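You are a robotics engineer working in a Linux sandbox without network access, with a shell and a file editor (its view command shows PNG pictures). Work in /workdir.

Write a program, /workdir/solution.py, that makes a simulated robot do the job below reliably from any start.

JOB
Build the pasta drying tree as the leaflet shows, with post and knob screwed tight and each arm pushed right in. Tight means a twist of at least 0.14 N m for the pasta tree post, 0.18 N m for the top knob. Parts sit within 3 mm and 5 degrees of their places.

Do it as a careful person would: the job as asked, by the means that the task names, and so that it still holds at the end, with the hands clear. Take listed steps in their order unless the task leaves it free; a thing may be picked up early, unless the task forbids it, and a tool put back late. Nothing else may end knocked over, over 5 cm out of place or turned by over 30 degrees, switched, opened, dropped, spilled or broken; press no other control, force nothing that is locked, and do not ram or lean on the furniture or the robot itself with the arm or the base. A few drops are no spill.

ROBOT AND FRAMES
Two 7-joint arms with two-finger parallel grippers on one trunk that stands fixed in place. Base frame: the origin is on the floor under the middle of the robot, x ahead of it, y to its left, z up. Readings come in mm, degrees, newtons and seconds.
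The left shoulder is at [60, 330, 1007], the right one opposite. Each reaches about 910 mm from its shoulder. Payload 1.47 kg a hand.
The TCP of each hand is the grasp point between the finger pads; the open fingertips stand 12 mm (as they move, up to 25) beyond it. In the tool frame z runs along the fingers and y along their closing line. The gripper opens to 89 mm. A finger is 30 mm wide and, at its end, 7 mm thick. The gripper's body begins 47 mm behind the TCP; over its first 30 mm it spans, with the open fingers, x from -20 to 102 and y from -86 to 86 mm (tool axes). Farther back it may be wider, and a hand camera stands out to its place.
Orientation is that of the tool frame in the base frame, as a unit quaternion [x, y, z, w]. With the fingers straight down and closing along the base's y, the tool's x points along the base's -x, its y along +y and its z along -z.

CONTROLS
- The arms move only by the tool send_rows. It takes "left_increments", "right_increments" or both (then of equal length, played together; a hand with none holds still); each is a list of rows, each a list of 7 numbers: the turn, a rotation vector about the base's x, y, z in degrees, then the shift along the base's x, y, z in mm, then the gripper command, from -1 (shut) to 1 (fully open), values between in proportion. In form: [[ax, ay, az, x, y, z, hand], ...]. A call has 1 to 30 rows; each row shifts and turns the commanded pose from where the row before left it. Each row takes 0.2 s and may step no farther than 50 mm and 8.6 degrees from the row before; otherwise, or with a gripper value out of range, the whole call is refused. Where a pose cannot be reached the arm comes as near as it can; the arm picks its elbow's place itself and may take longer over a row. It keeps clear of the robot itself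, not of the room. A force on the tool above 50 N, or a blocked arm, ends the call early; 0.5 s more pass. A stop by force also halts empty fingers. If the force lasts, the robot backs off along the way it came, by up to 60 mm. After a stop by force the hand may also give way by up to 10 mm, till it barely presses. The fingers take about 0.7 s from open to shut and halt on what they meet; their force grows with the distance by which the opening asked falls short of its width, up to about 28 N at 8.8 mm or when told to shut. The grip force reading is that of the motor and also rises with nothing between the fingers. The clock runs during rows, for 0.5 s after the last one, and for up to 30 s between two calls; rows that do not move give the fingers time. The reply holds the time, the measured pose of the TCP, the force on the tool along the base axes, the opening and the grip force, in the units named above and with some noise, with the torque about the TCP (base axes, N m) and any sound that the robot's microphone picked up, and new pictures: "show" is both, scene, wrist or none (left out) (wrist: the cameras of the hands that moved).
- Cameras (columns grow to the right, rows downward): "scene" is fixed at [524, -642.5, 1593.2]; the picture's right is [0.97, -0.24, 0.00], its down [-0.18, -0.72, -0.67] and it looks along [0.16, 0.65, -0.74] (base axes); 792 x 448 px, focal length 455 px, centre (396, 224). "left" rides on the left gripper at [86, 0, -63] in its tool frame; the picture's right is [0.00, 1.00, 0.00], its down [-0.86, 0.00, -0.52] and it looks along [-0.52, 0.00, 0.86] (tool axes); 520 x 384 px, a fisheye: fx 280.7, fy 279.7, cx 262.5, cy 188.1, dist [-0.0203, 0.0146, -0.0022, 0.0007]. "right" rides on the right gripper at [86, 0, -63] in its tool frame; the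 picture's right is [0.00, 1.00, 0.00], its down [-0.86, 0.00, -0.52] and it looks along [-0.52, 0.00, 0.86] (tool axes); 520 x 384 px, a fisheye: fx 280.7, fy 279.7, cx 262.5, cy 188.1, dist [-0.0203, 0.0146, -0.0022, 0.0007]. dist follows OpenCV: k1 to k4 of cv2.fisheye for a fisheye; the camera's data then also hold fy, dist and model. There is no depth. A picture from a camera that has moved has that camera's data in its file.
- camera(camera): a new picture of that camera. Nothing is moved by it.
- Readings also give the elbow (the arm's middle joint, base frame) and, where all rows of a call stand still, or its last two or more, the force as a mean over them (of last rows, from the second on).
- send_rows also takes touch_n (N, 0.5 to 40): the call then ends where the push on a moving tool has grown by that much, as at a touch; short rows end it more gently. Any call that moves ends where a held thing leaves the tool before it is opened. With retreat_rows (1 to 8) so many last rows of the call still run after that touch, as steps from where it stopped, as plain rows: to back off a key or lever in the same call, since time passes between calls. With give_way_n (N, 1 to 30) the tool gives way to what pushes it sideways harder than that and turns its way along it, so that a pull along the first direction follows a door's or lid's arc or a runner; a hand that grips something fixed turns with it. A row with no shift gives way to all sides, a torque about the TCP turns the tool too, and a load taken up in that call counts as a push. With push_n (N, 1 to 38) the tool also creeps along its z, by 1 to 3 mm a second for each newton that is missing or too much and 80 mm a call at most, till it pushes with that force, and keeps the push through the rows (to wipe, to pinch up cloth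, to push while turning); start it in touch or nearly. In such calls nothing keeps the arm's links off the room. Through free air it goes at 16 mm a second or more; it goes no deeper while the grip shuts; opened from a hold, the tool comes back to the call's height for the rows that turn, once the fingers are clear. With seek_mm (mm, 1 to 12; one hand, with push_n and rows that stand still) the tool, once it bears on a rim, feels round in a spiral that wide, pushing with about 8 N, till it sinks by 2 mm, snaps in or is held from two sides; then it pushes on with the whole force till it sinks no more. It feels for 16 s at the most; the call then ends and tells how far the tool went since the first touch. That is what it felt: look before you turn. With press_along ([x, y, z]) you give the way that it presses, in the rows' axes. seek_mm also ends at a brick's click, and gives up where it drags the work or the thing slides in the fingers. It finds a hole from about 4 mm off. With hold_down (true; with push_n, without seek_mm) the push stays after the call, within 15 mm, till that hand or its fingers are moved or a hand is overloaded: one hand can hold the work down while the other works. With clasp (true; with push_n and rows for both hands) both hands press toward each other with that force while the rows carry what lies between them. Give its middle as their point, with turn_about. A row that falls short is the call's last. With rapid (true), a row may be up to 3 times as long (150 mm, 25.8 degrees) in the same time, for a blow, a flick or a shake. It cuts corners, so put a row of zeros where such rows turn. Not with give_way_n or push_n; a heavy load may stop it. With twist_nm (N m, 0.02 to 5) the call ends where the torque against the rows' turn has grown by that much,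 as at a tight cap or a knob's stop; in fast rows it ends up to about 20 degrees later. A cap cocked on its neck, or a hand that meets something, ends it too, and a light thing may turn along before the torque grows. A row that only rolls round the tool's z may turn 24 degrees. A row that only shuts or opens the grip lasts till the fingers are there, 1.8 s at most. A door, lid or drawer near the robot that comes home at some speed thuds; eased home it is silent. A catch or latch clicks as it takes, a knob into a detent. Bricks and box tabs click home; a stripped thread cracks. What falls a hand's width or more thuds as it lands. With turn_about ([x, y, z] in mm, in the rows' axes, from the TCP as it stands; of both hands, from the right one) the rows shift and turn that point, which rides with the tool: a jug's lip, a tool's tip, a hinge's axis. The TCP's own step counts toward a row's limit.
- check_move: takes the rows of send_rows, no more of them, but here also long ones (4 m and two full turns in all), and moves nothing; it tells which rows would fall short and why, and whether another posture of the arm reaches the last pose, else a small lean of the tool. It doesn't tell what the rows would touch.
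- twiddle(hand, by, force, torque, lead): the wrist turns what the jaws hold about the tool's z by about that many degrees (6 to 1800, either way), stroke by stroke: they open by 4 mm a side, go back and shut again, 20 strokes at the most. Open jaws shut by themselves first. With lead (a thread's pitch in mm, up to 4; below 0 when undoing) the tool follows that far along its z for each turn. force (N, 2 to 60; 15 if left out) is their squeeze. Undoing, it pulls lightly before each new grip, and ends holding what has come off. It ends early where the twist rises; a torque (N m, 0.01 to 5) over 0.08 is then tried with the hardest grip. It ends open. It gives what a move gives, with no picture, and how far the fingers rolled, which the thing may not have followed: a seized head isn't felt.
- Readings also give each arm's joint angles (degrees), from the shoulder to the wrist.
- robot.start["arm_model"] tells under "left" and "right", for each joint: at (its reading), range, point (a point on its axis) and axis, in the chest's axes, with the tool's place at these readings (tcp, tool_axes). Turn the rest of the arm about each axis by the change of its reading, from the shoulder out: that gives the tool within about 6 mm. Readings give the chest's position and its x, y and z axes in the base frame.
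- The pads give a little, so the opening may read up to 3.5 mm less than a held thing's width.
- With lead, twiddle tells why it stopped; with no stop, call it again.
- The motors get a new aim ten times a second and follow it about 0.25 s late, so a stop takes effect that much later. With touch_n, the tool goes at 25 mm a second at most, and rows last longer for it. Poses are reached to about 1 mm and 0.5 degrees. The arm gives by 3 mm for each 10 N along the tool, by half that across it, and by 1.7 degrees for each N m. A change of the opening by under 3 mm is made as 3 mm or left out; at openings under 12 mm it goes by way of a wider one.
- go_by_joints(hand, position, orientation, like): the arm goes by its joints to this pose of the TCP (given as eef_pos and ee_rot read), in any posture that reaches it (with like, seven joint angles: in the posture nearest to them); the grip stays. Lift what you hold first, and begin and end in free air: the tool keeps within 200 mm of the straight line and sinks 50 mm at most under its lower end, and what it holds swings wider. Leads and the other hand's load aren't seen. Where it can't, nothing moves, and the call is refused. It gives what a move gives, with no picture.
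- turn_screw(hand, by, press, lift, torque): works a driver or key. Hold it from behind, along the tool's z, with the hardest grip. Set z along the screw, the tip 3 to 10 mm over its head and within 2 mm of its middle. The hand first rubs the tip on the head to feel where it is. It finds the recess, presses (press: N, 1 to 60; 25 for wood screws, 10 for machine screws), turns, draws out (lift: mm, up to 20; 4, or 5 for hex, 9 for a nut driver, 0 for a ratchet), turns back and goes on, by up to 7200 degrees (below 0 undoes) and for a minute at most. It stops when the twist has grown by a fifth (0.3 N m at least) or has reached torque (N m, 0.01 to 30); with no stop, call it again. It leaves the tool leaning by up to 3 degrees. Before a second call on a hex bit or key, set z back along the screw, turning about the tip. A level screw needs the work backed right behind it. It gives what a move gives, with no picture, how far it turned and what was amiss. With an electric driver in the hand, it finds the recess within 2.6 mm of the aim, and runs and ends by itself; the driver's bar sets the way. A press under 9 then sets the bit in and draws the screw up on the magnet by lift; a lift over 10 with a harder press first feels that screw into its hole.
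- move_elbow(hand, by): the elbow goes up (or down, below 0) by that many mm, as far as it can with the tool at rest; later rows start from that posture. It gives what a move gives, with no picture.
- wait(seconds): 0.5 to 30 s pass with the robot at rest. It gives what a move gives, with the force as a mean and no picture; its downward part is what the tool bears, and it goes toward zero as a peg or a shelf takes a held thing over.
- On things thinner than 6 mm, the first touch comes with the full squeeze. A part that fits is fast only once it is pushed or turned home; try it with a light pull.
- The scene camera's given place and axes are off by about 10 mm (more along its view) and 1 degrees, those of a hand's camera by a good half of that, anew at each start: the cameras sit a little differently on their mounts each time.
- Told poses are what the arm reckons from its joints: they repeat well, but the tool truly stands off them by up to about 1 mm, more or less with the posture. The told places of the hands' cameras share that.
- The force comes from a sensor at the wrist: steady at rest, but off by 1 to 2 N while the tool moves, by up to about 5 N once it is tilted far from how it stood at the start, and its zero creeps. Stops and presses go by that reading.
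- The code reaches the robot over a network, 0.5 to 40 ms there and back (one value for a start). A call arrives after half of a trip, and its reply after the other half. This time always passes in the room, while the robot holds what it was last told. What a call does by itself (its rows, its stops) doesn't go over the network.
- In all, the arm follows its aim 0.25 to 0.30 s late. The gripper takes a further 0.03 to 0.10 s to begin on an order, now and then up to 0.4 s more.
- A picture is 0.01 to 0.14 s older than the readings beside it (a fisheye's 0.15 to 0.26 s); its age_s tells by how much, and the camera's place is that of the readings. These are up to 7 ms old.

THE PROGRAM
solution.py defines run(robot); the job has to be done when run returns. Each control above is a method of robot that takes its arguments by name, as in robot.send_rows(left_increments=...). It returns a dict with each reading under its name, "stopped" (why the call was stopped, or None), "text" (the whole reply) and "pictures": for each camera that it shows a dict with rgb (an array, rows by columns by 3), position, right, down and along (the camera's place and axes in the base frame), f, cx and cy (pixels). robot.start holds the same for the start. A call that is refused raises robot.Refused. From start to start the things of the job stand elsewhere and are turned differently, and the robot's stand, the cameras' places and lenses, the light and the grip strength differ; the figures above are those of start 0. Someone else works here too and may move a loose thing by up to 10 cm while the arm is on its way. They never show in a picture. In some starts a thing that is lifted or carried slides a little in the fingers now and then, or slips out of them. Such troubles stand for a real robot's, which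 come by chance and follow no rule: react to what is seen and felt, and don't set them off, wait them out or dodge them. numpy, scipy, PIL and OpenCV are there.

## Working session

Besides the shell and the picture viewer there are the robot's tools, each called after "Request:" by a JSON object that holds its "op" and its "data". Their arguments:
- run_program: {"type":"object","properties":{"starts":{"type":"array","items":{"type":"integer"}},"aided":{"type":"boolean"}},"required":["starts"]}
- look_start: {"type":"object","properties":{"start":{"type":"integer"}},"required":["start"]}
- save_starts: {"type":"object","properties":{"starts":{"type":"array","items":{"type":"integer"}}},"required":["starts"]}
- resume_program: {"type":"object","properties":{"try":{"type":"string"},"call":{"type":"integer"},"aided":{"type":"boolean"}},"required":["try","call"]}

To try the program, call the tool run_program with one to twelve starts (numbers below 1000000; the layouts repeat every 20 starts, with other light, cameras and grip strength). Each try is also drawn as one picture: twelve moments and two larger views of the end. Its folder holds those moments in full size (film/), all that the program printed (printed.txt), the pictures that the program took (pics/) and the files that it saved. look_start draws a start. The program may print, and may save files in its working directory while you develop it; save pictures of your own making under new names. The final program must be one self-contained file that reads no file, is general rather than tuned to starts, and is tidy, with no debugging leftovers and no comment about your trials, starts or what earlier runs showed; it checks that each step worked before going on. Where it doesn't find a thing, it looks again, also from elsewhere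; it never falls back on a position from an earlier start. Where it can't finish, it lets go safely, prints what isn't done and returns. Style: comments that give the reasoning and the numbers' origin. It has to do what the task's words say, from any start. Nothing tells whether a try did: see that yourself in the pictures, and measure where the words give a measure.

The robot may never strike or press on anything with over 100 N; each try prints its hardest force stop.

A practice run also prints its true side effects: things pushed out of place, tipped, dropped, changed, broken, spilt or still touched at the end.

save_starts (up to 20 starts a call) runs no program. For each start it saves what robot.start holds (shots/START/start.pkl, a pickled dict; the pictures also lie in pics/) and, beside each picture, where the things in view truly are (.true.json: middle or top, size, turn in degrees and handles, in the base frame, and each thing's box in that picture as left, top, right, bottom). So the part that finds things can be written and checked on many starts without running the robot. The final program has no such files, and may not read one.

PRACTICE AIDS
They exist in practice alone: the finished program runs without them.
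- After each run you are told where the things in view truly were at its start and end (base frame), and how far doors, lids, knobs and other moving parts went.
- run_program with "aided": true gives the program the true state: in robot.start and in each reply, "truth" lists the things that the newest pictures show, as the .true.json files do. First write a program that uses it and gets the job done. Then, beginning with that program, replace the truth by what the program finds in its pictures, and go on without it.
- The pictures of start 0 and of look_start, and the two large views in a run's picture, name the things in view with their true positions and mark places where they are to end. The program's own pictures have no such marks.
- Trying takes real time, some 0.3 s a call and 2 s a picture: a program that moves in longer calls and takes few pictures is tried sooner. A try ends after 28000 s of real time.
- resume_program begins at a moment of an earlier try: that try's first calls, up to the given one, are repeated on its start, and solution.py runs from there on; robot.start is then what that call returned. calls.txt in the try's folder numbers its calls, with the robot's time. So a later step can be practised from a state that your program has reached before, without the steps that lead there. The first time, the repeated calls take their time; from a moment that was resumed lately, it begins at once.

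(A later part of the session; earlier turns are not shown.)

```bash
cd /workdir && cat src/c_view.py | sed -n 150,373p; cat dev/trace.py
```

```text
def agreement(view, part, pose, others=()):
    """The share of the visible contour that has an edge. The part's two ends and two flanks
    count alike, else any long strip would pass for an arm."""
    points, ways = view.contour(part, pose, others)
    if len(points) < 20:
        return 0.0
    # An edge may be off by a pixel or, from close by, by the 0.6 mm that the shapes are good to.
    # From afar, the knob's shaded rim blurs into the tray, which costs another pixel.
    distance = norm(pose.p - view.eye.p)
    slack = np.maximum(1.0 + (part is KNOB) * distance / 300,
                       0.6 * view.focal[0] / np.linalg.norm(points - view.eye.p, axis=1))
    pixels, _, strength = view.edges(points, ways, 2)
    good = (np.linalg.norm(pixels - view.project(points), axis=1) < slack) & (strength > WEAK_EDGE)
    if abs(pose.axis[2]) > 0.7:
        return float(good.mean())
    local = pose.inverse()(points)
    flank = np.abs(ways @ pose.axis) > 0.7
    side = np.where(flank, (points - pose.p) @ np.cross(pose.axis, view.eye.p - pose.p), local[:, 2])
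    groups = [good[(flank == f) & ((side > 0) == s)] for f in (0, 1) for s in (0, 1)]
    shares = [g.mean() for g in groups if len(g) >= 3]
    return float(0.7 * np.mean(shares) + 0.3 * min(shares))


def fit(views, part, pose, freedom, reach=7, others=()):
    """Moves the part by the `freedom` twists till its contour lies on the pictures' edges.
    Returns the pose and its agreement with the last picture."""
    freedom = np.array(freedom)
    for r in narrowing(reach):
        matches = []
        for view in views:
            points, ways = view.contour(part, pose, others)
            if len(points) < 20:
                return pose, 0.0
            matches.append((view, pose.inverse()(points), *view.edges(points, ways, r)))

        def residuals(x):
            moved = pose.nudged(x @ freedom)
            return np.concatenate([np.sum((view.project(moved(local)) - pixels) * normals, 1)
                                   for view, local, pixels, normals, _ in matches])

        strength = np.concatenate([m[-1] for m in matches])
        pose = pose.nudged(robust_step(residuals, len(freedom), strength, r) @ freedom)
    return pose, agreement(views[-1], part, pose, others)


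def best(*fits):
    return max(fits, key=lambda pose_and_score: pose_and_score[1])


def colour_share(view, part, pose, others=()):
    """How much of the part's place has the part's colour; 0 if little of it is in view."""
    points = []
    for solid in map(pose, part.solids):
        middle, outline = solid.mean(0), view.silhouette(solid, 3)[0]
        points += [middle + share * (outline - middle) for share in (0.5, 0.7, 0.85)]
    points = np.vstack(points)
    points += unit(view.eye.p - points) * part.width / 2        # out to the part's near side
    seen = view.sees(points, others)
    if seen.mean() < 0.3:
        return 0.0
    return float(view.sample(view.colours[part.colour], view.project(points[seen])).mean())


def calibrate(views, foot):
    """The camera's mount from pictures of the foot taken with open fingers. The fingers tie
    the camera to the tool, the foot seen from several sides settles how it is turned.
    Returns the mount, the foot's pose and the worst agreement of a picture."""
    first = views[0]
    # The fingers are dark and stay put: the pictures' brightest pixels show them alone.
    fingers = View(dict(first.picture, rgb=np.max([v.rgb for v in views], axis=0)),
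                   first.tool, first.gap, np.zeros(6), 0)
    sizes = vec(6, 6, 6, 0.6, 0.6, 0.6, 8, 8)
    state = np.zeros(8)

    def apply(x):
        for view in views + [fingers]:
            view.remount(x[:6])
        return vec(x[6], x[7], 0)

    for round_, reach in enumerate((16, 11, 7, 3, 7, 5, 3, 2, 2)):
        shift = apply(state)
        matches = []
        for view in views:
            points, ways = view.contour(FOOT, foot.shifted(shift))
            keep = points[:, 2] > (TABLE_Z + 5 if reach < 5 else 0)     # the base lies in shadow
            if keep.any():
                matches.append((view, points[keep] - shift, 1,
                                *view.edges(points[keep], ways[keep], reach)))
        for pad in pads(first.gap) if round_ > 3 else ():
            points, ways = fingers.silhouette(fingers.tool(pad), 1.0)
            local = fingers.tool.inverse()(points)
            # Only near its tip is the pad free of the knuckle; its corners are rounded.
            keep = ((local[:, 2] > np.where(local[:, 0] > 0, 2, -25))
                    & (np.linalg.norm(local[:, None] - pad, axis=2).min(1) > 1.5))
            matches.append((fingers, points[keep], 0,
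                            *fingers.edges(points[keep], ways[keep], reach)))

        def residuals(x):
            moved = apply(state + x * sizes)
            return np.concatenate([np.sum((view.project(points + k * moved) - pixels) * normals, 1)
                                   for view, points, k, pixels, normals, _ in matches])

        state += sizes * robust_step(residuals, 8, np.concatenate([m[-1] for m in matches]), reach)
    foot = foot.shifted(apply(state))
    return state[:6], foot, min(agreement(view, FOOT, foot) for view in views)


# ---------------------------------------------------------------- finding loose parts

def resting_poses(part):
    """How a part rests in its tray: poses at the origin, one for each yaw."""
    if part is FOOT:
        return [standing([0, 0, TABLE_Z])]
    if part.length > 100:       # the racks hold the post's axis 22 above the tray, an arm's 17
        height, period = (22, 360) if part is POST else (17, 180)
        return [lying([0, 0, TRAY_Z + height], a) for a in range(0, period, 3)]
    period = 360 // part.sides if part.sides else 1
    return [standing([0, 0, TRAY_Z - part.low], a) for a in range(0, period, 10)]


def footprint_kernel(part, pose, cell):
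    """Weights that give the colour within the part's footprint less that in a band round it."""
    half = int(np.abs(pose(np.vstack(part.solids))[:, :2]).max() / cell) + 5
    fine = np.zeros((4 * (2 * half + 1),) * 2, np.uint8)
    for solid in part.solids:
        corners = np.int32(np.round((pose(solid)[:, :2] / cell + half) * 4 + 1.5))
        cv2.fillConvexPoly(fine, cv2.convexHull(corners), 1)
    away = cv2.distanceTransform(1 - fine, cv2.DIST_L2, 3) * cell / 4
    inside, band = (cv2.resize(np.float32(m), None, fx=0.25, fy=0.25, interpolation=cv2.INTER_AREA)
                    for m in (fine, (away > 2) & (away < 8)))
    return inside / inside.sum() - band / band.sum()


def guesses(view, part, poses, count, others, cell=2.0):
    """The `count` places where the picture, seen from above, best shows the part's footprint."""
    xs, ys = np.arange(440, 1000, cell), view.eye.p[1] + np.arange(-420, 420, cell)
    level = poses[0](vec(0, 0, part.high if part.colour == "dark" else 0))[2]
    pixels = view.project(np.stack([*np.meshgrid(xs, ys), np.full((len(ys), len(xs)), level)], -1))
    hidden = np.maximum(view.blind, view.cover([p(s) for o, p in others for s in o.solids]))
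    plan = view.sample((view.colours[part.colour] - 0.3) * (1 - hidden), pixels)
    scores, which = np.full(plan.shape, -1, np.float32), np.zeros(plan.shape, int)
    for i, pose in enumerate(poses):
        score = cv2.filter2D(plan, -1, footprint_kernel(part, pose, cell))
        which[score > scores] = i
        scores = np.maximum(scores, score)
    found = []
    while len(found) < count and scores.max() > 0.25:
        row, column = np.unravel_index(np.argmax(scores), scores.shape)
        pose = poses[which[row, column]].shifted(vec(xs[column], ys[row], 0))
        found.append(pose)
        for solid in part.solids:
            corners = cv2.convexHull(np.int32((pose(solid)[:, :2] - [xs[0], ys[0]]) / cell))
            cv2.fillConvexPoly(scores, corners, -1)
            cv2.polylines(scores, [corners], True, -1, 5)
    return found


def between_ends(view, part, pose):
    """Slides a long part along its axis to where most of it has its colour."""
    line = pose(np.outer(np.arange(part.low - 30, part.high + 30), UP))
    colour = view.sample((view.colours[part.colour] - 0.5) * (1 - view.blind), view.project(line))
    sums = np.convolve(colour, np.ones(int(part.length)), "valid")
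    offsets = np.arange(len(sums)) - 30
    return pose.shifted(pose.axis * offsets[np.argmax(sums - 0.02 * np.abs(offsets))])


def refit(view, part, pose, others=()):
    """Fits a loose part near `pose`; if that fits poorly, in the ways that it may have fallen.
    Returns the pose and its agreement, 0 if the colour is wrong."""
    def fit_from(start, more=()):
        freedom = SLIDE + (SPIN if part.sides or start.axis[2] < 0.9 else []) + list(more)
        return fit([view], part, start, freedom, 7, others)

    pose, score = fit_from(pose)
    if part.length > 100 and score < 0.9:
        pose, score = best((pose, score), fit_from(between_ends(view, part, pose)))
    fallen = []
    if part.length > 100 and score < 0.7:       # off its rack, or across its neighbours
        ray = (pose.p - view.eye.p) / (pose.p - view.eye.p)[2]
        fallen = [fit_from(pose.shifted(ray * up), RISE + turns(3, pose.R[:, 1]))
                  for up in (-10, 0, 10)]
    if part in (SPACER, KNOB) and score < 0.85:
        fallen = [fit_from(start.shifted(at_height(pose.p, 0))) for start in resting_poses(part)
                  + [lying([0, 0, TRAY_Z + part.width / 2], a) for a in range(0, 360, 30)]]
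    pose, score = best((pose, score), *((p, s) for p, s in fallen if s > score + 0.1))
    return pose, score * (colour_share(view, part, pose, others) > 0.5)


def find(view, part, count=1, others=()):
    """Up to `count` such parts in the picture, the clearest first."""
    fits = [refit(view, part, guess, others)
            for guess in guesses(view, part, resting_poses(part), count + 2, others)]
    found = []
    for pose, score in sorted(fits, key=lambda f: -f[1]):
        if score > 0.62 and all(norm(pose.p - other.p) > 0.8 * part.width for other in found):
            found.append(pose)
    return found[:count]


def table_tint(view):
    """The redness of the table, which is most of what is warm in an overview."""
    return float(np.median(view.redness[(view.warm > 0.9) & (view.blind < 0.5)]))


def free_spot(views, foot, wish, radius, cell=4.0):
    """The place nearest to `wish` with bare table for that radius round it, else the foot's."""
    xs, ys = np.arange(400, 900, cell), np.arange(-300, 300, cell)
    plan = np.stack([*np.meshgrid(xs, ys), np.full((len(ys), len(xs)), TABLE_Z)], -1)
    under_foot = np.linalg.norm(plan - foot, axis=2) < 100
    seen, wooden = under_foot.copy(), np.ones(plan.shape[:2], bool)
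    for view in views:
        pixels = view.project(plan)
        shown = view.sample(view.blind, pixels, 1.0) < 0.1
        warmth = cv2.medianBlur(view.sample(view.warmth, pixels), 5)
        wooden &= ~shown | under_foot | (warmth > np.percentile(warmth[shown], 75) - 0.4)
        seen |= shown
    # The floor may be wooden too, so the table counts only as far as the trays reach.
    front = max(xs[(wooden.mean(0) > 0.9) & (xs < foot[0])], default=0) - 15
    free = np.pad(np.uint8(seen & wooden & (xs > front)), 1)
    spots = plan[cv2.distanceTransform(free, cv2.DIST_L2, 5)[1:-1, 1:-1] > radius / cell]
    return min(spots, key=lambda p: norm(p - wish), default=foot)




# ================================================================ DEV TRACE
import pickle as _pk, sys as _sys, time as _time, traceback as _tb
np.set_printoptions(precision=1, suppress=True, linewidth=220)
KEY={FOOT:'foot',POST:'post',HEX:'six',SQUARE:'square',SPACER:'spacer',KNOB:'knob',LONG:'long',SHORT:'short'}
class T: n=0; truth=None; calls=0; job=None; last=None
def log(*a):
    with open('log.txt','a') as f: f.write(' '.join(('%.2f'%x if isinstance(x,float) else str(x)) for x in a)+'\n')
def _who(skip=('send','move','shift','feel','swing','stir','worm','open','shut_on','look','_send','_look','_move','w','left','<genexpr>')):
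    f=_sys._getframe(1); inner=''
    while f.f_code.co_name in skip: 
        if f.f_code.co_name[0]!='_' and f.f_code.co_name!='send': inner=f.f_code.co_name
        f=f.f_back
    return '%s.%s'%(f.f_code.co_name,inner)
def _true(part,p):
    c=[x for x in (T.truth or []) if KEY[part] in x['name']]
    return min(c,key=lambda x:norm(p-x['centre'])) if c else None
_send0=Hand.send
def _send(s,rows,**o):
    try: return _send0(s,rows,**o)
    finally:
        r=s.readings; w=_who()
        if not w.endswith('.look'):
            log('  ',w,s.side[0],'t%d'%r['time'],s.pose.p,'az%.1f'%wrap(facing(s.pose)),'F',s.reading('ft_force'),'Tz%.2f'%s.reading('torque')[2],'g%.1f'%s.gap,'J',*np.int32(s.reading('joint angles')),('STOP '+r['stopped'][:60]) if r.get('stopped') else '', *[l for l in r['text'].split('\n') if 'sound' in l or 'hear' in l or 'short' in l])
Hand.send=_send
_cam=None
_look0=Hand.look
def _look(s):
    v=_look0(s); T.n+=1; w=_who(('look','_look','sight_tree','w')).split('.')[0]
    v.name='%03d_%s'%(T.n,w); v.truth=T.truth
    tr=T.job.tree
    st=None if tr is None else dict(frame=(tr.frame.p,tr.frame.R),stack={KEY[k]:(p.p,p.R) for k,p in tr.stack.items()},arms={KEY[h]:[i for g,i in tr.arms if g is h] for h in (HEX,SQUARE)})
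    _pk.dump(dict(pic=v.picture,last={k:x for k,x in s.readings.items() if k not in('pictures',)},truth=T.truth,mount=s.mount,tint=s.tint,side=s.side,tree=st,held=(KEY[s.part],s.hold.p,s.hold.R) if s.part else None),open(v.name+'.pkl','wb'))
    log('LOOK',v.name,'t%d'%s.readings['time'],'call',T.calls)
    if s.part:
        p=s.load[0][1]; x=_true(s.part,p.p)
        if x: log('   held-true',p.p-x['centre'],'ztop',x['foot_top_z'],'tilt',x['tilt'],'yaw',x['yaw'])
    on=[x for x in T.truth or [] if x['centre'][2]>800 or 'foot' in x['name']]
    ax=[x for x in on if 'post' in x['name'] and x['tilt'] is not None]
    if on and w not in('take','survey','calibrate'):
        c=vec(*ax[0]['centre']) if ax else None
        log('   TRUE',*[('%s r%.1f z%d y%d;'%(x['name'][:1].upper(),norm((vec(*x['centre'])-c)[:2]),x['centre'][2],x['yaw']) if 'drying' in x['name'] and c is not None else '%s %s y%d t%d;'%(x['name'].replace('pasta tree ','')[:4],np.int32(x['centre']),x['yaw'],x['tilt'])) for x in on])
    return v
Hand.look=_look
_refit0=refit
def refit(view,part,pose,others=(),*a,**k):
    p,s=_refit0(view,part,pose,others,*a,**k)
    if _sys._getframe(1).f_code.co_name not in('find','<listcomp>'):
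        x=_true(part,p.p); log('   refit',part.name,'s',s,'moved',p.p-pose.p,'err',x and p.p-x['centre'])
    return p,s
_find0=find
def find(view,part,*a,**k):
    F=_find0(view,part,*a,**k)
    e=[norm(p.p-_true(part,p.p)['centre']) if _true(part,p.p) else -1 for p in F]
    log('   find',part.name,len(F),np.array(e)); return F
_cal0=calibrate
def calibrate(views,foot):
    r=_cal0(views,foot); x=_true(FOOT,foot.p); log('   CAL',np.round(r[0],2).tolist(),r[1].p,'s',r[2],x and x['centre']); return r
_loc0=Tree.locate
def _loc(s,view,*a,**k):
    f=s.frame; r=_loc0(s,view,*a,**k); x=_true(POST if POST in s.stack else FOOT,f.p); h=_true(HEX,f.p)
    log('   locate',r,'by',(s.frame.p-f.p)[:2],'%.1f'%wrap(s.frame.yaw-f.yaw),'err',x and (s.frame.p-x['centre'])[:2],HEX in s.stack and h and '%.1f'%wrap(s.pose_of(HEX).yaw-h['yaw'],30),'s',agreement(view,s.shape(s.stack),s.frame,s.arm_things()+list(a[0] if a else ()))); return r
Tree.locate=_loc
_ho0=Tree.height_of
def _ho(s,view,part):
    r=_ho0(s,view,part); x=_true(part,s.pose_of(part).p); log('   height',part.name,r and float(r),'true',x and x['centre'][2],'hub yaw err',*['%.1f'%wrap(s.pose_of(h).yaw-_true(h,s.frame.p)['yaw'],30) for h in (HEX,SQUARE) if h in s.stack and _true(h,s.frame.p)]); return r
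Tree.height_of=_ho
_sa0=Tree.tip_of
def _sa(s,view,hub,hole):
    part=ARM_OF[hub]; r=_sa0(s,view,hub,hole); x=_true(part,s.arm_pose(hub,hole).p); h=_true(hub,s.frame.p)
    log('   ARM tip',r if r is None else float(r),'true',x and h and norm((vec(*x['centre'])-h['centre'])[:2])-part.length/2); return r
Tree.tip_of=_sa
_sl0=Hand.seen_load
def _sl(s,view,others=()):
    r=_sl0(s,view,others); part,pose=s.load[0]; x=_true(part,pose.p); e=np.outer([part.low,0,part.high],UP)
    log('   HOLD',part.name,'seen-believed',np.linalg.norm(r(e)-pose(e),axis=1),r.p-pose.p,'ang',float(turn_between(pose.R,r.R)@s.pose.R[:,1]),'true-believed',x and x['centre']-pose.p,'s',agreement(view,part,r,others),'unseen' if r.p is pose.p or not norm(r.p-pose.p) else '')
    _pk.dump(dict(part=KEY[part],tool=(s.pose.p,s.pose.R),hold=(s.hold.p,s.hold.R),origin=(s.origin.p,s.origin.R),gap=s.gap),open(view.name+'.hold','wb')); return r
Hand.seen_load=_sl
_re0=Hand.raise_elbow
def _re(s):
    j=s.reading('joint angles'); p=s.pose.p; _re0(s)
    if abs(j[2])>20: log('   elbow',j,s.reading('joint angles'),s.pose.p-p,s.readings['text'][:80].replace('\n',' '))
Hand.raise_elbow=_re
_tp0=Hand.take_posture
def _tp(s,g):
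    j=s.reading('joint angles'); t=s.readings['time']; _tp0(s,g)
    if s.readings['time']>t: log('   posture',np.int32(j),np.int32(s.reading('joint angles')),s.pose.p,'dt',s.readings['time']-t,s.readings.get('stopped'))
Hand.take_posture=_tp
_mv0=Hand.move
def _move(s,*goals,**k):
    tr=T.job.tree
    if tr is not None and len(tr.stack)>1:
        P=surface(tr.things()); path=[s.pose,*goals]; c=[]
        for a,b in zip(path,path[1:]):
            t=np.r_[b.p-a.p,turn_between(a.R,b.R)]
            c+=[clearance(a.nudged(t*u),max(s.opening,s.gap),P) for u in np.linspace(0,1,8)]
        if min(c)<min(c[0],c[-1],15)-1: log('   NEAR',_who(),np.array(c))
    if not all(s.reaches(g) for g in goals): log('   FAR',_who(),goals[-1].p)
    return _mv0(s,*goals,**k)
Hand.move=_move
_si=Setback.__init__
def _setback(s,*a): log('SETBACK',*a); _si(s,*a)
Setback.__init__=_setback
def _step(name):
    f=getattr(Job,name)
    def w(s,*a,**k):
        log('== STEP',name,*[getattr(x,'name',getattr(x,'side',x)) for x in a],'call',T.calls,'t',s.left.readings['time'])
        if s.tree is not None:
            tr=s.tree
            _pk.dump(dict(mounts=[(h.mount,h.tint,h.opening) for h in (s.left,s.right)],trays=[s.trays[h] for h in (s.left,s.right)],frame=(tr.frame.p,tr.frame.R),stack={KEY[k]:(p.p,p.R) for k,p in tr.stack.items()},arms={KEY[h]:[i for g,i in tr.arms if g is h] for h in (HEX,SQUARE)},n=T.n,spot=s.spot),open('state_%04d.pk'%T.calls,'wb'))
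        return f(s,*a,**k)
    setattr(Job,name,w)
for _n in ('get_ready','set_post','thread','screw','place_tree','align_hubs','add_arm'): _step(_n)
class _Robot:
    def __init__(s,r): s._r=r; s.start=r.start; s.Refused=r.Refused
    def __getattr__(s,n):
        f=getattr(s._r,n)
        def g(**k):
            T.calls+=1; r=f(**k)
            if n=='camera':
                t=r.get('truth'); T.truth=t.get('things',t) if isinstance(t,dict) else t
            return r
        return g
_ji=Job.__init__
def _jinit(s,r): _ji(s,r); T.job=s
Job.__init__=_jinit
def restore(robot):
    job=Job(robot); d=_pk.loads(STATE); K={v:k for k,v in KEY.items()}
    for h,(m,t,o),tray in zip((job.left,job.right),d['mounts'],d['trays']): h.mount,h.tint,h.opening=m,t,o; job.trays[h]=tray
    job.tree=Tree(Pose(*d['frame'])); job.tree.stack={K[k]:Pose(*p) for k,p in d['stack'].items()}
    job.tree.arms={(K[h],i) for h,a in d['arms'].items() for i in a}; T.n=d['n']; job.spot=d.get('spot',job.tree.frame.p)
    if d['held']:
        h=getattr(job,d['held'][0]); h.part=K[d['held'][1]]; h.hold=Pose(*d['held'][2:])
    return job
_run0=run
def run(robot):
    t=_time.process_time()
    try: (experiment if 'experiment' in globals() else _run0)(_Robot(robot))
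    except Exception: log(_tb.format_exc()); print(_tb.format_exc()[-400:])
    log('END cpu',_time.process_time()-t,'calls',T.calls)
```

```bash
cd /workdir && n=$(grep -n "DROP knob" runs/041_start1/log.txt | head -1 | cut -d: -f1); sed -n "$((n+4)),$((n+34))p" runs/041_start1/log.txt | cut -c1-170; echo; echo ======; n=$(grep -n "DROP knob" runs/041_start2/log.txt | head -1 | cut -d: -f1); sed -n "$((n+4)),$((n+100))p" runs/041_start2/log.txt | grep -v "^   find\|rise.move" | cut -c1-170
```

```text
   park.move r t701 [ 540.4 -420.6 1085.3] az-0.1 F [-2.   0.3  0.6] Tz-0.03 g19.9 J -15 -19 2 129 11 41 -19 
== STEP thread knob call 517 t 701.70
   survey.move r t704 [ 627.3 -248.6 1070.5] az0.2 F [-2.1  0.1  0.5] Tz-0.01 g19.9 J -10 1 20 105 -5 50 11 
LOOK 057_survey t705 call 521
   find knob 1 [1.4]
   find short arm 4 [1.8 1.9 1.1 0.9]
   pick.move r t709 [ 766.1 -326.7  830.3] az-0.1 F [-2.3  0.3  0.8] Tz-0.04 g56.8 J -7 39 6 100 -21 5 16 
LOOK 058_take t710 call 524
   refit knob s 1.00 moved [ 1.1 -0.3 -0.5] err [ 0.3 -0.8  0.5]
   took knob astray False 57
   pick.move r t713 [ 766.1 -326.9 1000.7] az-0.0 F [-1.5  0.3  0.4] Tz-0.02 g56.8 J -11 31 16 77 -11 50 6 
   rise.move r t714 [ 766.3 -326.3 1085.3] az-0.0 F [-1.6  0.3  1.1] Tz-0.01 g56.8 J -9 32 16 62 -10 64 5 
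   survey.move r t716 [ 627.1 -248.5 1069.2] az-0.0 F [-1.8  0.4  0.7] Tz-0.03 g56.8 J -9 1 19 105 -5 51 12 
LOOK 059_survey t716 call 529
   find knob 1 [1.5]
   find short arm 4 [1.9 1.1 2.  0.8]
   pick.move r t720 [ 765.9 -327.8  831.1] az20.3 F [-2.5  0.4  1. ] Tz-0.12 g56.8 J -24 42 26 99 -3 10 -26 
LOOK 060_take t721 call 532
   refit knob s 1.00 moved [ 1.2 -0.4 -0.5] err [ 0.1 -0.9  0.5]
   took knob astray False 57
   pick.move r t724 [ 766.4 -327.8  999.3] az20.3 F [-1.7  0.4  0.8] Tz-0.06 g56.8 J -16 33 20 75 -3 52 -19 
   rise.move r t725 [ 765.9 -327.4 1085.8] az20.3 F [-2.   0.5  1.4] Tz-0.07 g56.8 J -14 34 20 59 -3 67 -19 
   survey.move r t726 [ 628.4 -249.9 1069.5] az-0.1 F [-1.5  0.1  0.1] Tz-0.02 g56.8 J -9 2 19 105 -5 51 12 
LOOK 061_survey t728 call 538
   find knob 1 [1.8]
   find short arm 4 [1.1 1.3 2.2 1.9]
   pick.move r t732 [ 765.9 -327.   829.7] az-20.1 F [-1.9  0.  -0.1] Tz0.04 g56.8 J 4 39 -5 96 -39 13 57 
LOOK 062_take t732 call 541
   refit knob s 1.00 moved [ 1.7  0.2 -0.5] err [ 0.4 -0.5  0.5]
   took knob astray False 57
   pick.move r t735 [ 765.7 -327.6  999.3] az-20.1 F [-1.4  0.2 -0.5] Tz0.01 g56.8 J -6 32 12 75 -18 53 31 

======
   park.move r t621 [ 539.  -419.6 1085.6] az-0.1 F [-0.4  0.3 -0.9] Tz-0.03 g19.9 J -10 -20 -2 130 9 39 -17 
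== STEP thread knob call 471 t 621.70
   survey.move r t623 [ 593.8 -273.4 1069.7] az-0.3 F [-0.6  0.3  0.1] Tz-0.02 g19.9 J -6 -5 13 113 -2 50 7 
LOOK 051_survey t623 call 474
   pick.move r t627 [ 717.3 -295.   831.7] az2.8 F [-0.4  0.5 -0.7] Tz-0.05 g56.9 J 0 31 1 113 -13 0 11 
LOOK 052_take t628 call 477
   refit knob s 1.00 moved [-0.4  0.3 -0.5] err [ 0.7 -0.1  0.5]
   take.move r t629 [ 707.3 -298.2  830.3] az19.5 F [-0.1  0.   0.1] Tz0.01 g43.9 J -7 43 15 78 -11 59 -10 
   take.move r t630 [ 707.3 -298.9  829.4] az19.3 F [-0.3  0.2  0.2] Tz0.01 g43.9 J -7 44 14 77 -11 60 -10 
   take.move r t631 [ 707.4 -297.4  830.5] az19.3 F [-0.3  0.1 -0.1] Tz0.00 g43.9 J -7 44 14 77 -11 60 -10 
   take.move r t632 [ 707.7 -298.9  829.7] az19.5 F [-0.4  0.1  0.2] Tz0.01 g43.9 J -7 43 14 78 -11 59 -10 
   take.feel r t635 [ 707.4 -299.5  779.3] az19.5 F [-0.1  0.3  0.3] Tz0.00 g43.9 J -7 47 13 79 -12 53 -9 STOP stopped in row 11 (right hand): the force on the tool chang
   take.move r t637 [ 706.7 -297.9  829.9] az19.3 F [-0.2 -0.1 -0.3] Tz0.01 g43.9 J -6 44 14 77 -11 60 -10 
   took knob astray False 44
   pick.move r t640 [ 706.6 -297.6  999.7] az19.1 F [ 0.1  0.2 -0.6] Tz-0.01 g43.9 J -18 19 22 95 -1 45 -16 
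   survey.move r t643 [ 594.  -272.2 1069.2] az0.2 F [-0.5  0.2 -0.2] Tz-0.02 g43.9 J -16 -5 22 113 0 49 6 
LOOK 053_survey t644 call 488
   pick.move r t648 [ 717.2 -294.2  832.6] az43.0 F [ 0.3  0.  -0.6] Tz0.03 g43.9 J -33 39 36 105 13 18 -62 
LOOK 054_take t650 call 492
   refit knob s 1.00 moved [-0.8 -0.5 -0.5] err [ 0.6 -0.7  0.5]
   take.move r t652 [ 706.7 -299.   830.6] az19.0 F [ 0.1  0.4 -1. ] Tz-0.04 g43.9 J -50 59 61 123 15 -33 -66 
   take.move r t653 [ 706.9 -299.1  829.6] az19.3 F [ 0.5  0.9 -1. ] Tz-0.07 g43.9 J -51 59 61 123 14 -32 -66 
   take.feel r t656 [ 707.1 -298.6  774.6] az19.4 F [ 0.5  0.6 -0.5] Tz-0.05 g43.9 J -49 69 58 119 9 -36 -69 
   take.move r t657 [ 707.1 -298.6  774.5] az19.4 F [ 0.4  0.5 -0.5] Tz-0.04 g43.9 J -49 69 58 119 9 -36 -69 
   take.move r t658 [ 706.9 -299.7  775.6] az19.4 F [ 0.5  0.5 -0.9] Tz-0.03 g43.9 J -49 69 58 120 9 -35 -69 
   take.move r t659 [ 707.5 -299.1  774.7] az18.8 F [ 0.2  0.4 -0.8] Tz-0.04 g43.9 J -49 69 58 119 10 -36 -69 
   take.move r t660 [ 707.4 -299.1  774.7] az19.3 F [ 0.3  0.6 -0.5] Tz-0.06 g43.9 J -49 69 58 119 9 -36 -69 
   take.shut_on r t661 [ 707.4 -299.1  774.5] az19.4 F [ 0.4  0.5 -0.9] Tz-0.04 g34.0 J -49 69 58 119 9 -36 -69 
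   take.move r t662 [ 705.5 -298.9  829.9] az19.4 F [ 0.5  0.7 -1.2] Tz-0.06 g34.0 J -51 59 61 123 14 -32 -66 
   took knob astray True 0
   pick.move r t666 [ 706.3 -299.2  999.9] az19.1 F [-0.2  0.  -1. ] Tz0.00 g34.0 J 9 18 -10 94 13 46 -26 
   park.move r t669 [ 539.  -419.  1084.5] az-0.2 F [-0.2  0.6 -0.5] Tz-0.04 g34.0 J 6 -21 -17 129 0 40 -10 
   put_back.move r t674 [ 596.6 -167.2  831.1] az-43.0 F [-1.   1.  -0.4] Tz-0.03 g34.0 J 33 27 0 116 -79 57 137 
   put_back.move r t675 [ 595.9 -165.1  828.7] az-43.0 F [-0.9  0.8 -0.3] Tz-0.03 g34.0 J 33 28 0 116 -79 57 137 
   put_back.move r t675 [ 595.8 -166.3  829.9] az-43.0 F [-1.   1.2 -0.5] Tz-0.06 g34.0 J 33 27 0 116 -79 57 138 
   put_back.move r t676 [ 595.8 -166.3  829.8] az-43.0 F [-1.   1.1 -0.4] Tz-0.05 g34.0 J 33 27 0 116 -80 57 138 
   put_back.feel r t680 [ 596.1 -165.5  774.8] az-43.0 F [-0.7  0.8  0. ] Tz-0.04 g34.0 J 34 35 0 114 -83 56 144 STOP stopped in row 12 (right hand): the force on the too
   put_back.open r t681 [ 596.  -165.5  774.8] az-43.0 F [-0.8  0.7 -0.1] Tz-0.02 g49.9 J 34 35 0 114 -83 56 144 
   put_back.move r t684 [ 595.4 -165.7  999.4] az-42.8 F [-0.7  0.4 -0.3] Tz0.01 g49.9 J 12 9 13 103 -25 60 79 
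   survey.move r t687 [ 592.5 -271.9 1071.7] az0.1 F [0.  0.5 0.1] Tz-0.02 g49.9 J 3 -5 3 113 -3 50 8 
LOOK 055_survey t688 call 515
   pick.move r t691 [ 603.7 -172.6  830.4] az16.2 F [ 0.1  0.3 -0.4] Tz-0.03 g56.9 J 15 19 -1 135 -9 -9 8 
LOOK 056_take t692 call 518
   refit knob s 1.00 moved [ 0.5  0.  -0.5] err [0.7 0.1 0.5]
   take.move r t694 [ 597.  -179.1  830.6] az47.7 F [ 1.2  0.4 -1. ] Tz0.13 g60.0 J -31 40 25 129 -63 -37 4 
   take.move r t695 [ 596.5 -179.   829.9] az47.1 F [ 1.   0.3 -0.5] Tz0.09 g60.0 J -30 40 25 129 -62 -37 4 
   take.feel r t697 [ 597.2 -179.5  774.9] az47.1 F [ 1.   0.1 -0.7] Tz0.10 g60.0 J -26 49 21 127 -56 -41 -5 
   take.move r t698 [ 596.8 -179.5  774.8] az47.1 F [ 1.   0.3 -0.5] Tz0.09 g60.0 J -26 49 21 127 -56 -41 -5 
   take.shut_on r t700 [ 597.  -179.6  775.3] az47.4 F [ 1.2  0.6 -0.5] Tz0.08 g33.6 J -26 49 21 127 -57 -40 -5 
   take.move r t701 [ 596.1 -179.1  829.3] az47.4 F [ 1.   0.4 -0.8] Tz0.09 g33.6 J -31 40 25 129 -62 -37 4 
   took knob astray True 0
   pick.move r t704 [ 596.4 -179.1  999. ] az47.4 F [ 0.6  0.  -0.3] Tz0.04 g33.6 J 23 34 -26 67 -148 -67 126 
   park.move r t708 [ 539.7 -420.4 1084.2] az0.1 F [-0.3  0.6 -0.8] Tz-0.05 g33.6 J 20 7 -41 90 -161 -55 153 
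   take_posture.move r t708 [ 540.  -420.  1086.2] az0.0 F [-0.3  0.  -0.4] Tz0.00 g33.6 J 21 6 -41 91 -162 -54 154 
   posture [  20    7  -41   90 -161  -55  153] [  21    6  -41   91 -162  -54  154] [ 540.  -420.  1086.2] dt 0.80 None
   put_back.move r t711 [ 578.2 -247.8 1026.5] az-29.2 F [-0.5  0.2 -0.2] Tz0.00 g33.6 J 53 76 -118 82 -98 -94 174  right hand out of reach, approached as far as the arm 
   put_back.move r t713 [ 578.2 -237.3 1006.7] az-30.1 F [-0.6  0.3 -0.1] Tz-0.01 g33.6 J 56 83 -122 88 -93 -94 175  right hand out of reach, approached as far as the arm
   put_back.move r t714 [ 578.2 -237.4 1006.6] az-30.2 F [-0.7  0.4 -0.1] Tz-0.01 g33.6 J 56 83 -122 88 -93 -94 175  right hand out of reach, approached as far as the arm
   put_back.move r t714 [ 578.3 -234.4 1001.4] az-30.2 F [-0.9  0.3 -0.2] Tz0.00 g33.6 J 57 84 -122 88 -93 -94 175  right hand out of reach, approached as far as the arm 
SETBACK the right hand fell short of its aim
SETBACK the right hand fell short of its aim
   take_posture.move r t717 [ 540.1 -420.1 1085.4] az-0.1 F [-0.1  0.1 -0.4] Tz-0.01 g33.6 J 47 41 -103 97 -113 -77 120 
   posture [  56   82 -123   87  -94  -94  175] [  47   41 -103   97 -113  -77  120] [ 540.1 -420.1 1085.4] dt 1.70 None
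   put_back.move r t719 [ 577.9 -246.  1025.9] az-29.4 F [-0.9 -0.2 -0.4] Tz0.03 g33.6 J 53 76 -118 82 -98 -94 175  right hand out of reach, approached as far as the arm 
   put_back.move r t719 [ 578.8 -240.5 1009.7] az-30.4 F [-1.   0.1 -0.1] Tz0.02 g33.6 J 55 82 -122 87 -94 -94 175  right hand out of reach, approached as far as the arm 
   put_back.move r t720 [ 578.9 -237.9 1000.9] az-30.4 F [-0.5  0.2 -0.5] Tz0.00 g33.6 J 56 85 -123 90 -92 -94 175  right hand out of reach, approached as far as the arm 
   put_back.move r t721 [ 577.6 -233.3  991.3] az-30.4 F [-0.6  0.6 -0.5] Tz-0.02 g33.6 J 57 88 -124 92 -90 -94 175  right hand out of reach, approached as far as the arm
SETBACK the right hand fell short of its aim
SETBACK the right hand fell short of its aim
   take_posture.move r t724 [ 540.  -419.7 1084.3] az-0.3 F [-0.5  0.  -0.2] Tz0.00 g33.6 J 46 43 -105 97 -111 -79 119 
   posture [  57   84 -125   89  -93  -94  175] [  46   43 -105   97 -111  -79  119] [ 540.  -419.7 1084.3] dt 1.90 None
   put_back.move r t726 [ 578.  -245.3 1025.6] az-29.2 F [-1.   0.6 -0.4] Tz-0.01 g33.6 J 54 76 -118 82 -98 -94 175  right hand out of reach, approached as far as the arm
   put_back.move r t727 [ 578.5 -239.7 1009.7] az-30.3 F [-0.8  0.7 -0.4] Tz-0.03 g33.6 J 56 82 -122 87 -94 -94 175  right hand out of reach, approached as far as the arm
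   put_back.move r t728 [ 578.8 -237.  1000.6] az-30.6 F [-0.7  0.3 -0.1] Tz0.00 g33.6 J 56 85 -123 89 -92 -94 175  right hand out of reach, approached as far as the arm 
   put_back.move r t728 [ 577.9 -235.2  992.2] az-30.7 F [-1.   0.5 -0.2] Tz0.00 g33.6 J 57 88 -125 92 -90 -94 175  right hand out of reach, approached as far as the arm 
SETBACK the right hand fell short of its aim
SETBACK the right hand fell short of its aim
   take_posture.move r t731 [ 540.3 -419.9 1085.6] az0.0 F [-0.7  0.1 -0.4] Tz0.00 g33.6 J 47 43 -105 97 -111 -79 119 
   posture [  56   85 -125   89  -92  -94  175] [  47   43 -105   97 -111  -79  119] [ 540.3 -419.9 1085.6] dt 1.80 None
   put_back.move r t733 [ 577.8 -244.4 1026.2] az-28.9 F [-1.5  0.4  0.3] Tz-0.01 g33.6 J 54 76 -118 83 -98 -94 174  right hand out of reach, approached as far as the arm
   put_back.move r t734 [ 578.9 -239.6 1008.5] az-30.3 F [-1.2  0.3 -0.7] Tz0.01 g33.6 J 56 82 -122 88 -93 -94 175  right hand out of reach, approached as far as the arm 
   put_back.move r t735 [ 579.  -237.1  999.9] az-30.7 F [-0.7  0.2 -0.2] Tz0.01 g33.6 J 56 85 -123 90 -92 -94 175  right hand out of reach, approached as far as the arm 
   put_back.move r t735 [ 578.  -235.1  991.2] az-30.6 F [-0.6  0.6 -0.5] Tz-0.03 g33.6 J 57 88 -125 92 -90 -94 175  right hand out of reach, approached as far as the arm
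SETBACK the right hand fell short of its aim
```

```bash
cd /workdir && n=$(grep -n "STEP trial short" runs/041_start6/log.txt | head -1 | cut -d: -f1); sed -n "$n,$((n+110))p" runs/041_start6/log.txt | grep -E "LOOK|find short|refit|took|DROP|put_back.feel|shut_on" | cut -c1-150; echo; cat dev/t13.py; cat dev/t9.py; ls dev
```

```text
LOOK 070_survey t879 call 635
   find short arm 4 [1.1 1.1 1.  1.2]
LOOK 071_take t884 call 639
   refit short arm s 0.89 moved [0.4 0.4 0. ] err [ 0.  -0.5  0. ]
LOOK 072_take t892 call 647
   refit short arm s 0.96 moved [-0.4 -0.2  0. ] err [-0.4 -0.7  0. ]
   take.shut_on r t893 [ 668.1 -363.7  774.6] az0.9 F [ 0.6 -0.5 -0.1] Tz0.01 g9.7 J -5 32 3 118 5 4 -9 
   took short arm  True 0
DROP short arm h114
LOOK 073_survey t906 call 659
   find short arm 4 [0.9 1.1 1.  1. ]
LOOK 074_take t910 call 662
   refit short arm s 0.95 moved [-0.4  0.1  0. ] err [ 0.  0. -1.]
   take.shut_on r t922 [ 670.4 -369.8  778.6] az-8.4 F [ 0.5 -2.2  0.7] Tz0.05 g9.9 J -1 40 -3 91 2 47 2 
   took short arm astray True 0
   put_back.feel r t939 [ 667.7 -364.2  777. ] az0.3 F [ 0.8 -0.3  0. ] Tz-0.01 g9.7 J 1 40 -5 92 5 47 -6 
LOOK 075_survey t946 call 686
   find short arm 4 [  0.5   0.6   0.3 236.5]
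LOOK 076_take t951 call 690
   refit short arm s 0.90 moved [-0.4  0.1  0. ] err [-0.9 -0.3  0. ]
   take.shut_on r t960 [ 685.9 -434.1  770.1] az0.6 F [ 0.5 -0.8  0.1] Tz-0.04 g9.7 J -1 45 -10 84 9 50 -15 
   took short arm astray True 0
   put_back.feel r t977 [ 667.4 -364.1  787.2] az1.1 F [ 0.6 -0.3  0.4] Tz-0.03 g9.7 J 1 38 -6 92 5 48 -7 STOP stopped in row 10 (right hand): the for
LOOK 077_survey t985 call 713
   find short arm 3 [0.5 0.6 0.6]
LOOK 078_take t990 call 717
   refit short arm s 0.90 moved [-0.1  0.5  0. ] err [-0.6  0.1  0. ]
   take.shut_on r t998 [ 685.5 -400.2  770. ] az0.1 F [ 0.5 -0.4  0. ] Tz-0.02 g9.7 J -1 44 -6 85 6 49 -10 
   took short arm astray True 0
   put_back.feel r t1015 [ 667.7 -364.4  796.1] az0.9 F [ 0.9 -0.5  1. ] Tz-0.02 g9.7 J 1 38 -5 92 4 49 -7 STOP stopped in row 8 (right hand): the for
LOOK 079_survey t1022 call 738
   find short arm 4 [0.9 3.5 0.3 0.6]

# find() on the overviews after the drops, and refit() on the hover picture that follows
exec(open('dev/vlib.py').read())
import re
from multiprocessing import Pool
def job(a):
    s,name,n=a; part=[p for p in KEY if p.name==name][0]
    v=load2(f'runs/040_start{s}/{n}'); tr=[x for x in v.truth if KEY[part] in x['name'] and 'tray' not in x['name']]
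    t=time.time(); F=find(v,part,{LONG:6,SHORT:4}.get(part,1),v.tree.things()); t=time.time()-t
    out=[]
    for x in tr:
        c=vec(*x['centre']); p=min(F,key=lambda p:norm(p.p-c),default=None)
        odd=abs(c[2]-resting_poses(part)[0].p[2])>0.6
        if p is None or norm(p.p-c)>12: out.append('MISS z%d'%c[2]); continue
        if odd or norm(p.p-c)>2.5:
            o='z%d e%s'%(c[2],np.round(p.p-c,0))+(' up%d'%p.axis[2] if part.length<100 else '')
            try:
                h=load2(f'runs/040_start{s}/%03d'%(int(n)+1))
                if norm(h.tool.p-c-70*UP)<6:
                    q,sc=refit(h,part,p); o+=' hover %.2f e%s'%(sc,np.round(q.p-c,0))+(' up%d'%q.axis[2] if part.length<100 else '')
            except Exception as e: pass
            out.append(o)
    return '%s %s %s t%.1f %s'%(s,KEY[part],n,t,' | '.join(out)) if out or len(F)!=len(tr) else None
A=[(s,*m) for s in range(12) for m in re.findall(r'DROP (.*) h\d+ (\d+)_',open(f'runs/040_start{s}/log.txt').read())]
with Pool(4) as P:
    for r in P.map(job,A):
        if r: print(re.sub(r' +',' ',r).replace('.]',']').replace('. ',' '))
# side views of the held arm with the fit drawn in: t9.py run/look ...
exec(open('dev/vlib.py').read())
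class H(Hand):
    def __init__(s,d): s.t=Pose(*d['tool']); s.part=PART[d['part']]; s.hold=Pose(*d['hold']); s.origin=Pose(*d['origin']); s.g=d['gap']
    pose=property(lambda s:s.t)
    gap=property(lambda s:s.g)
def get(f):
    v=load2(f); h=H(pickle.load(open(v.name[:-4].rsplit('/',1)[0]+'/'+v.name[:-4].rsplit('/',1)[1]+'.hold','rb')))
    body=[(Part("hand","dark",0,[box(*b) for b in hand_boxes(h.gap)]),h.pose)]
    return v,h,body
if __name__=='__main__' and len(sys.argv)>1:
    ims=[]
    for f in sys.argv[1:]:
        v,h,body=get('runs/'+f); p=h.seen_load(v,body)
        ims.append(draw(v,[(h.part,p)],2,body)[130:630,270:770])
    sheet(ims,3)
ar.py
base0.py
base1.py
cal0.py
cal1.py
cal2.py
chg.py
col.py
crop.py
dall.sh
dims.py
dry.py
e1.py
e10.py
e11.py
e12.py
e13.py
e14.py
e15.py
e16.py
e17.py
e18.py
e19.py
e2.py
e20.py
e21.py
e22.py
e3.py
e4.py
e5.py
e6.py
e7.py
e8.py
e9.py
edge.py
hs.py
ik1.py
kin.py
le.py
lg.sh
m1.py
m2.py
m3.py
mk.sh
mont.py
mounts.pkl
ov.sh
pf.py
pu.py
r2.py
r3.py
rc.sh
reach.py
res.py
rods.py
show.py
sing.py
st.sh
t1.py
t10.py
t11.py
t12.py
t13.py
t14.py
t15.py
t16.py
t17.py
t2.py
t3.py
t5.py
t6.py
t7.py
t8.py
t9.py
tab.py
tl.sh
trace.py
vis0.py
vlib.py
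x1.py
x_drop.py
x_rec.py
```

```bash
cd /workdir && cat dev/vlib.py; cat dev/kin.py | head -60; grep -h "posture \[" runs/039_*/log.txt runs/041_*/log.txt | awk '{gsub(/\[|\]/," "); a=$13<0?-$13:$13; if (a>45) print}' | wc -l;  for s in 1 3 5 7; do grep -A8 "DROP \(spacer\|knob\)" runs/041_start$s/log.txt | grep -E "DROP|LOOK" | tr '\n' ' '; echo; done
```

```text
import pickle,glob,sys,time
for _f in ('a_geo','b_parts','c_view'): exec(open('/workdir/src/%s.py'%_f).read())
np.set_printoptions(precision=2,suppress=True,linewidth=200)
TINT={}
def load(f,mount=np.zeros(6),tint=None):
    d=pickle.load(open(f,'rb')); l=d['last']
    h=min(('left','right'),key=lambda h:norm(np.array(l[h+'_eef_pos'])-d['pic']['position']))
    if isinstance(mount,dict): mount=mount[h]
    if tint is None:
        k=f.rsplit('/',1)[0]+'/c%s0.pkl'%h[0]
        if k not in TINT: TINT[k]=table_tint(load(k,mount,0))
        tint=TINT[k]
    v=View(d['pic'],Pose(l[h+'_eef_pos'],Rotation.from_quat(l[h+'_ee_rot']).as_matrix()),l[h+'_finger_gap'],mount,tint); v.truth=d['truth']; v.hand=h; v.name=f; return v
def true(v,n): return [x for x in v.truth if n in x['name']]
RUNS=sorted(glob.glob('runs/01[67]_start*'),key=lambda s:int(s.split('start')[1]))
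MOUNTS=pickle.load(open('dev/mounts.pkl','rb'))
KEY={FOOT:'foot',POST:'post',HEX:'six',SQUARE:'square',SPACER:'spacer',KNOB:'knob',LONG:'long',SHORT:'short'}
def draw(v,things,sc=2,others=(),text=''):
    hidden=v.blind
    im=cv2.resize(v.rgb[...,::-1],None,fx=sc,fy=sc,interpolation=cv2.INTER_CUBIC)
    cs,_=cv2.findContours(cv2.resize(np.uint8(hidden),None,fx=sc,fy=sc),cv2.RETR_LIST,cv2.CHAIN_APPROX_NONE); cv2.drawContours(im,cs,-1,(255,0,255),1)
    for part,pose in things:
        P,W=v.contour(part,pose,[o for o in others if o[1] is not pose])
        if len(P)==0: continue
        px,n,s=v.edges(P,W,2); q=v.project(P); ok=(np.linalg.norm(px-q,axis=1)<0.9)&(s>WEAK_EDGE)
        for p,o in zip(q,ok): cv2.circle(im,tuple(np.int32(np.round((p+.5)*sc-.5))),1 if sc>2 else 0,(0,255,0) if o else (0,0,255),-1)
    cv2.putText(im,v.name[5:-4]+' '+text,(4,16),0,0.55,(0,255,255),1)
    return im
def sheet(ims,cols,out='v/a.png'):
    h,w=ims[0].shape[:2]; M=np.zeros((h*-(-len(ims)//cols),w*cols,3),np.uint8)
    for k,i in enumerate(ims): M[k//cols*h:k//cols*h+h,k%cols*w:k%cols*w+w]=i
    cv2.imwrite(out,M)
for _f in ('d_hand','e_tree'): exec(open('/workdir/src/%s.py'%_f).read())
PART={v:k for k,v in KEY.items()}
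def load2(f):
    f=glob.glob(f+'*.pkl')[0] if not f.endswith('.pkl') else f
    d=pickle.load(open(f,'rb')); l=d['last']; h=d['side']
    v=View(d['pic'],Pose(l[h+'_eef_pos'],Rotation.from_quat(l[h+'_ee_rot']).as_matrix()),l[h+'_finger_gap'],d['mount'],d['tint']); v.truth=d['truth']; v.name=f; v.side=h; v.last=l
    v.tree=None
    if d['tree']:
        t=d['tree']; v.tree=Tree(Pose(*t['frame'])); v.tree.stack={PART[k]:Pose(*p) for k,p in t['stack'].items()}
        v.tree.arms={(PART[h],i) for h,a in t['arms'].items() for i in a}
    v.load=[(PART[d['held'][0]],v.tool*Pose(*d['held'][1:]))] if d['held'] else []
    return v
import numpy as np
from scipy.spatial.transform import Rotation as Rot
def rodr(a,t):
    K=np.array([[0,-a[2],a[1]],[a[2],0,-a[0]],[-a[1],a[0],0]]); return np.eye(3)+np.sin(t)*K+(1-np.cos(t))*K@K
class Kin:
    def __init__(s,start,h):
        m=start['arm_model'][h]; s.at=np.array(m['at']); s.rng=np.array(m['range'])
        c=np.array(start['chest position']); s.P=np.array(m['point'])+c; s.A=np.array(m['axis']); s.A/=np.linalg.norm(s.A,axis=1)[:,None]
        s.tcp=np.array(m['tcp'])+c; s.R=Rot.from_matrix(np.array(m['tool_axes']).T).as_matrix()
    def fk(s,q):
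        R=np.eye(3);t=np.zeros(3);P=[];A=[]
        for i in range(7):
            p=R@s.P[i]+t;a=R@s.A[i];P.append(p);A.append(a)
            Q=rodr(a,np.radians(q[i]-s.at[i])); R=Q@R; t=Q@(t-p)+p
        return R@s.tcp+t,R@s.R,np.array(P),np.array(A)
    def ik(s,p,R,q0,it=100,margin=3):
        q=np.array(q0,float)
        for _ in range(it):
            x,Q,P,A=s.fk(q)
            e=np.r_[p-x,200*Rot.from_matrix(R@Q.T).as_rotvec()]
            if np.linalg.norm(e)<0.05: break
            J=np.vstack([np.cross(A,x-P).T,200*A.T])
            dq=np.degrees(J.T@np.linalg.solve(J@J.T+100*np.eye(6),e)); dq*=min(1,15/np.abs(dq).max())
            q=np.clip(q+dq,s.rng[:,0]+margin,s.rng[:,1]-margin)
        return q,np.linalg.norm(e)
22
DROP spacer h111 LOOK 040_survey t507 call 382 DROP knob h108 LOOK 057_survey t705 call 521 
DROP spacer h89 LOOK 038_survey t519 call 385 
DROP spacer h47 LOOK 038_survey t493 call 378 
DROP spacer h128 LOOK 038_survey t505 call 384 
```

```bash
cd /workdir && n=$(grep -n "post isn't tight" runs/041_start9/log.txt | head -1 | cut -d: -f1); sed -n "$((n-32)),$((n+1))p" runs/041_start9/log.txt | cut -c1-190
```

```text
   stroke.shut_on l t571 [715.7  64.6 885.1] az-2.0 F [ 1.   3.6 -2.1] Tz-0.47 g25.2 J 49 53 -19 104 41 -46 -4 
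   stroke. l t572 [715.7  64.6 885.1] az-2.1 F [-0.3  4.   1.9] Tz-0.48 g25.2 J 49 53 -19 104 41 -46 -3 
   stroke.<genexpr> l t576 [715.7  64.5 885.1] az-13.3 F [ 1.   2.8 -1.5] Tz-0.33 g25.2 J 39 49 -15 110 15 -51 5 STOP stopped in row 13 (left hand): the torque grew by the amount
   stroke. l t577 [715.7  64.6 885.1] az-13.3 F [ 2.1  2.  -7.8] Tz-0.31 g25.2 J 39 49 -15 110 15 -51 5 
   stroke.open l t578 [715.8  64.5 885.3] az-13.3 F [ 1.3  2.6 -2.2] Tz-0.38 g40.0 J 39 49 -15 110 15 -51 5 
   turn_till_stiff.move l t579 [716.   64.1 887.3] az-2.1 F [ 1.2  3.2 -2.2] Tz-0.43 g40.0 J 49 52 -19 104 41 -46 -4 
   turn_till_stiff.move l t580 [715.5  65.2 885.6] az-2.1 F [ 1.3  3.5 -2. ] Tz-0.47 g40.0 J 49 52 -19 104 40 -46 -3 
   turn_till_stiff.move l t581 [715.8  64.1 885. ] az-1.9 F [ 1.2  3.5 -2. ] Tz-0.48 g40.0 J 49 52 -19 103 41 -46 -4 
   stroke.shut_on l t582 [716.   64.4 885.1] az-2.0 F [ 1.   5.2 -1.7] Tz-0.48 g25.6 J 49 52 -19 104 41 -46 -4 
   stroke. l t583 [716.   64.4 885.1] az-2.1 F [-1.7  6.5  2.4] Tz-0.50 g25.6 J 49 52 -19 104 41 -46 -4 
   stroke.<genexpr> l t589 [716.   64.3 885.2] az-16.9 F [ 1.7  3.7 -2.1] Tz-0.34 g25.2 J 36 48 -14 110 8 -52 8 STOP stopped in row 17 (left hand): the torque grew by the amount
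   stroke. l t590 [716.   64.3 885.2] az-16.9 F [ 2.2  2.7 -7.9] Tz-0.32 g25.2 J 36 48 -14 110 8 -52 8 
   stroke.open l t591 [715.9  64.2 885.4] az-16.8 F [ 1.1  2.1 -2.2] Tz-0.32 g40.0 J 36 48 -14 110 8 -52 7 
   turn_till_stiff.move l t592 [715.7  64.7 888.1] az-22.0 F [ 1.   1.7 -2.2] Tz-0.25 g40.0 J 32 48 -13 111 -1 -53 11 
LOOK 032_turn_till_stiff t593 call 443
   TRUE foot [716  64 761] y-103 t0; post [716  64 899] y123 t0;
   locate True by [-0.1  0. ] 0.0 err [-0.4  0.4] False s 0.70
   turn_till_stiff.move l t594 [715.9  64.7 884.6] az-2.2 F [ 1.4  3.5 -1.8] Tz-0.48 g40.0 J 49 52 -18 104 40 -46 -4 
   stroke.shut_on l t596 [715.9  64.7 884.9] az-2.3 F [ 1.3  3.7 -1.8] Tz-0.51 g25.2 J 49 52 -18 104 40 -46 -4 
   stroke. l t596 [715.9  64.7 884.9] az-2.2 F [0.1 3.9 2.1] Tz-0.50 g25.2 J 49 52 -18 104 40 -46 -4 
   stroke.<genexpr> l t600 [716.   64.5 884.9] az-12.8 F [ 0.7  2.9 -1.8] Tz-0.39 g25.2 J 39 49 -15 110 16 -50 5 STOP stopped in row 12 (left hand): the torque grew by the amount
   stroke. l t600 [715.9  64.5 884.9] az-12.8 F [ 2.   2.3 -7.8] Tz-0.38 g25.2 J 39 49 -15 110 16 -50 5 
   stroke.open l t602 [715.9  64.5 885.3] az-12.8 F [ 1.2  2.6 -2. ] Tz-0.37 g40.0 J 39 49 -15 110 16 -50 5 
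   turn_till_stiff.move l t603 [715.7  64.1 887.1] az-2.0 F [ 1.3  3.5 -1.9] Tz-0.46 g40.0 J 49 52 -18 104 41 -46 -4 
   turn_till_stiff.move l t604 [715.6  64.5 885.8] az-1.9 F [ 1.2  3.3 -1.9] Tz-0.44 g40.0 J 49 52 -19 104 41 -46 -4 
   turn_till_stiff.move l t605 [716.   64.5 884.8] az-1.9 F [ 1.3  3.3 -1.9] Tz-0.44 g40.0 J 49 52 -18 104 41 -46 -4 
   stroke.shut_on l t606 [715.9  64.6 884.7] az-2.0 F [ 1.1  3.4 -1.9] Tz-0.43 g25.6 J 49 52 -18 104 41 -46 -4 
   stroke. l t607 [715.9  64.6 884.7] az-2.0 F [-0.1  3.8  2.1] Tz-0.45 g25.6 J 49 52 -18 104 41 -46 -4 
   stroke.<genexpr> l t612 [716.   64.4 884.8] az-17.3 F [ 1.1  2.2 -2. ] Tz-0.27 g25.6 J 35 48 -14 110 7 -52 8 STOP stopped in row 16 (left hand): the torque grew by the amount
   stroke. l t613 [716.   64.4 884.8] az-17.3 F [ 2.1  1.7 -7.8] Tz-0.28 g25.6 J 35 48 -14 110 7 -52 8 
   stroke.open l t614 [716.   64.4 885.1] az-17.3 F [ 1.2  2.  -2. ] Tz-0.30 g40.0 J 35 48 -14 110 7 -52 8 
   turn_till_stiff.move l t617 [650.2  90.7 933.3] az-21.9 F [ 1.1  1.7 -2.2] Tz-0.25 g40.3 J 33 33 -13 130 -1 -57 8 
SETBACK the post isn't tight and right down
   park.move l t619 [740.5 400.7 999.1] az0.2 F [ 1.2  4.5 -2.6] Tz-0.58 g40.3 J 7 33 -23 118 -17 -53 21 
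```

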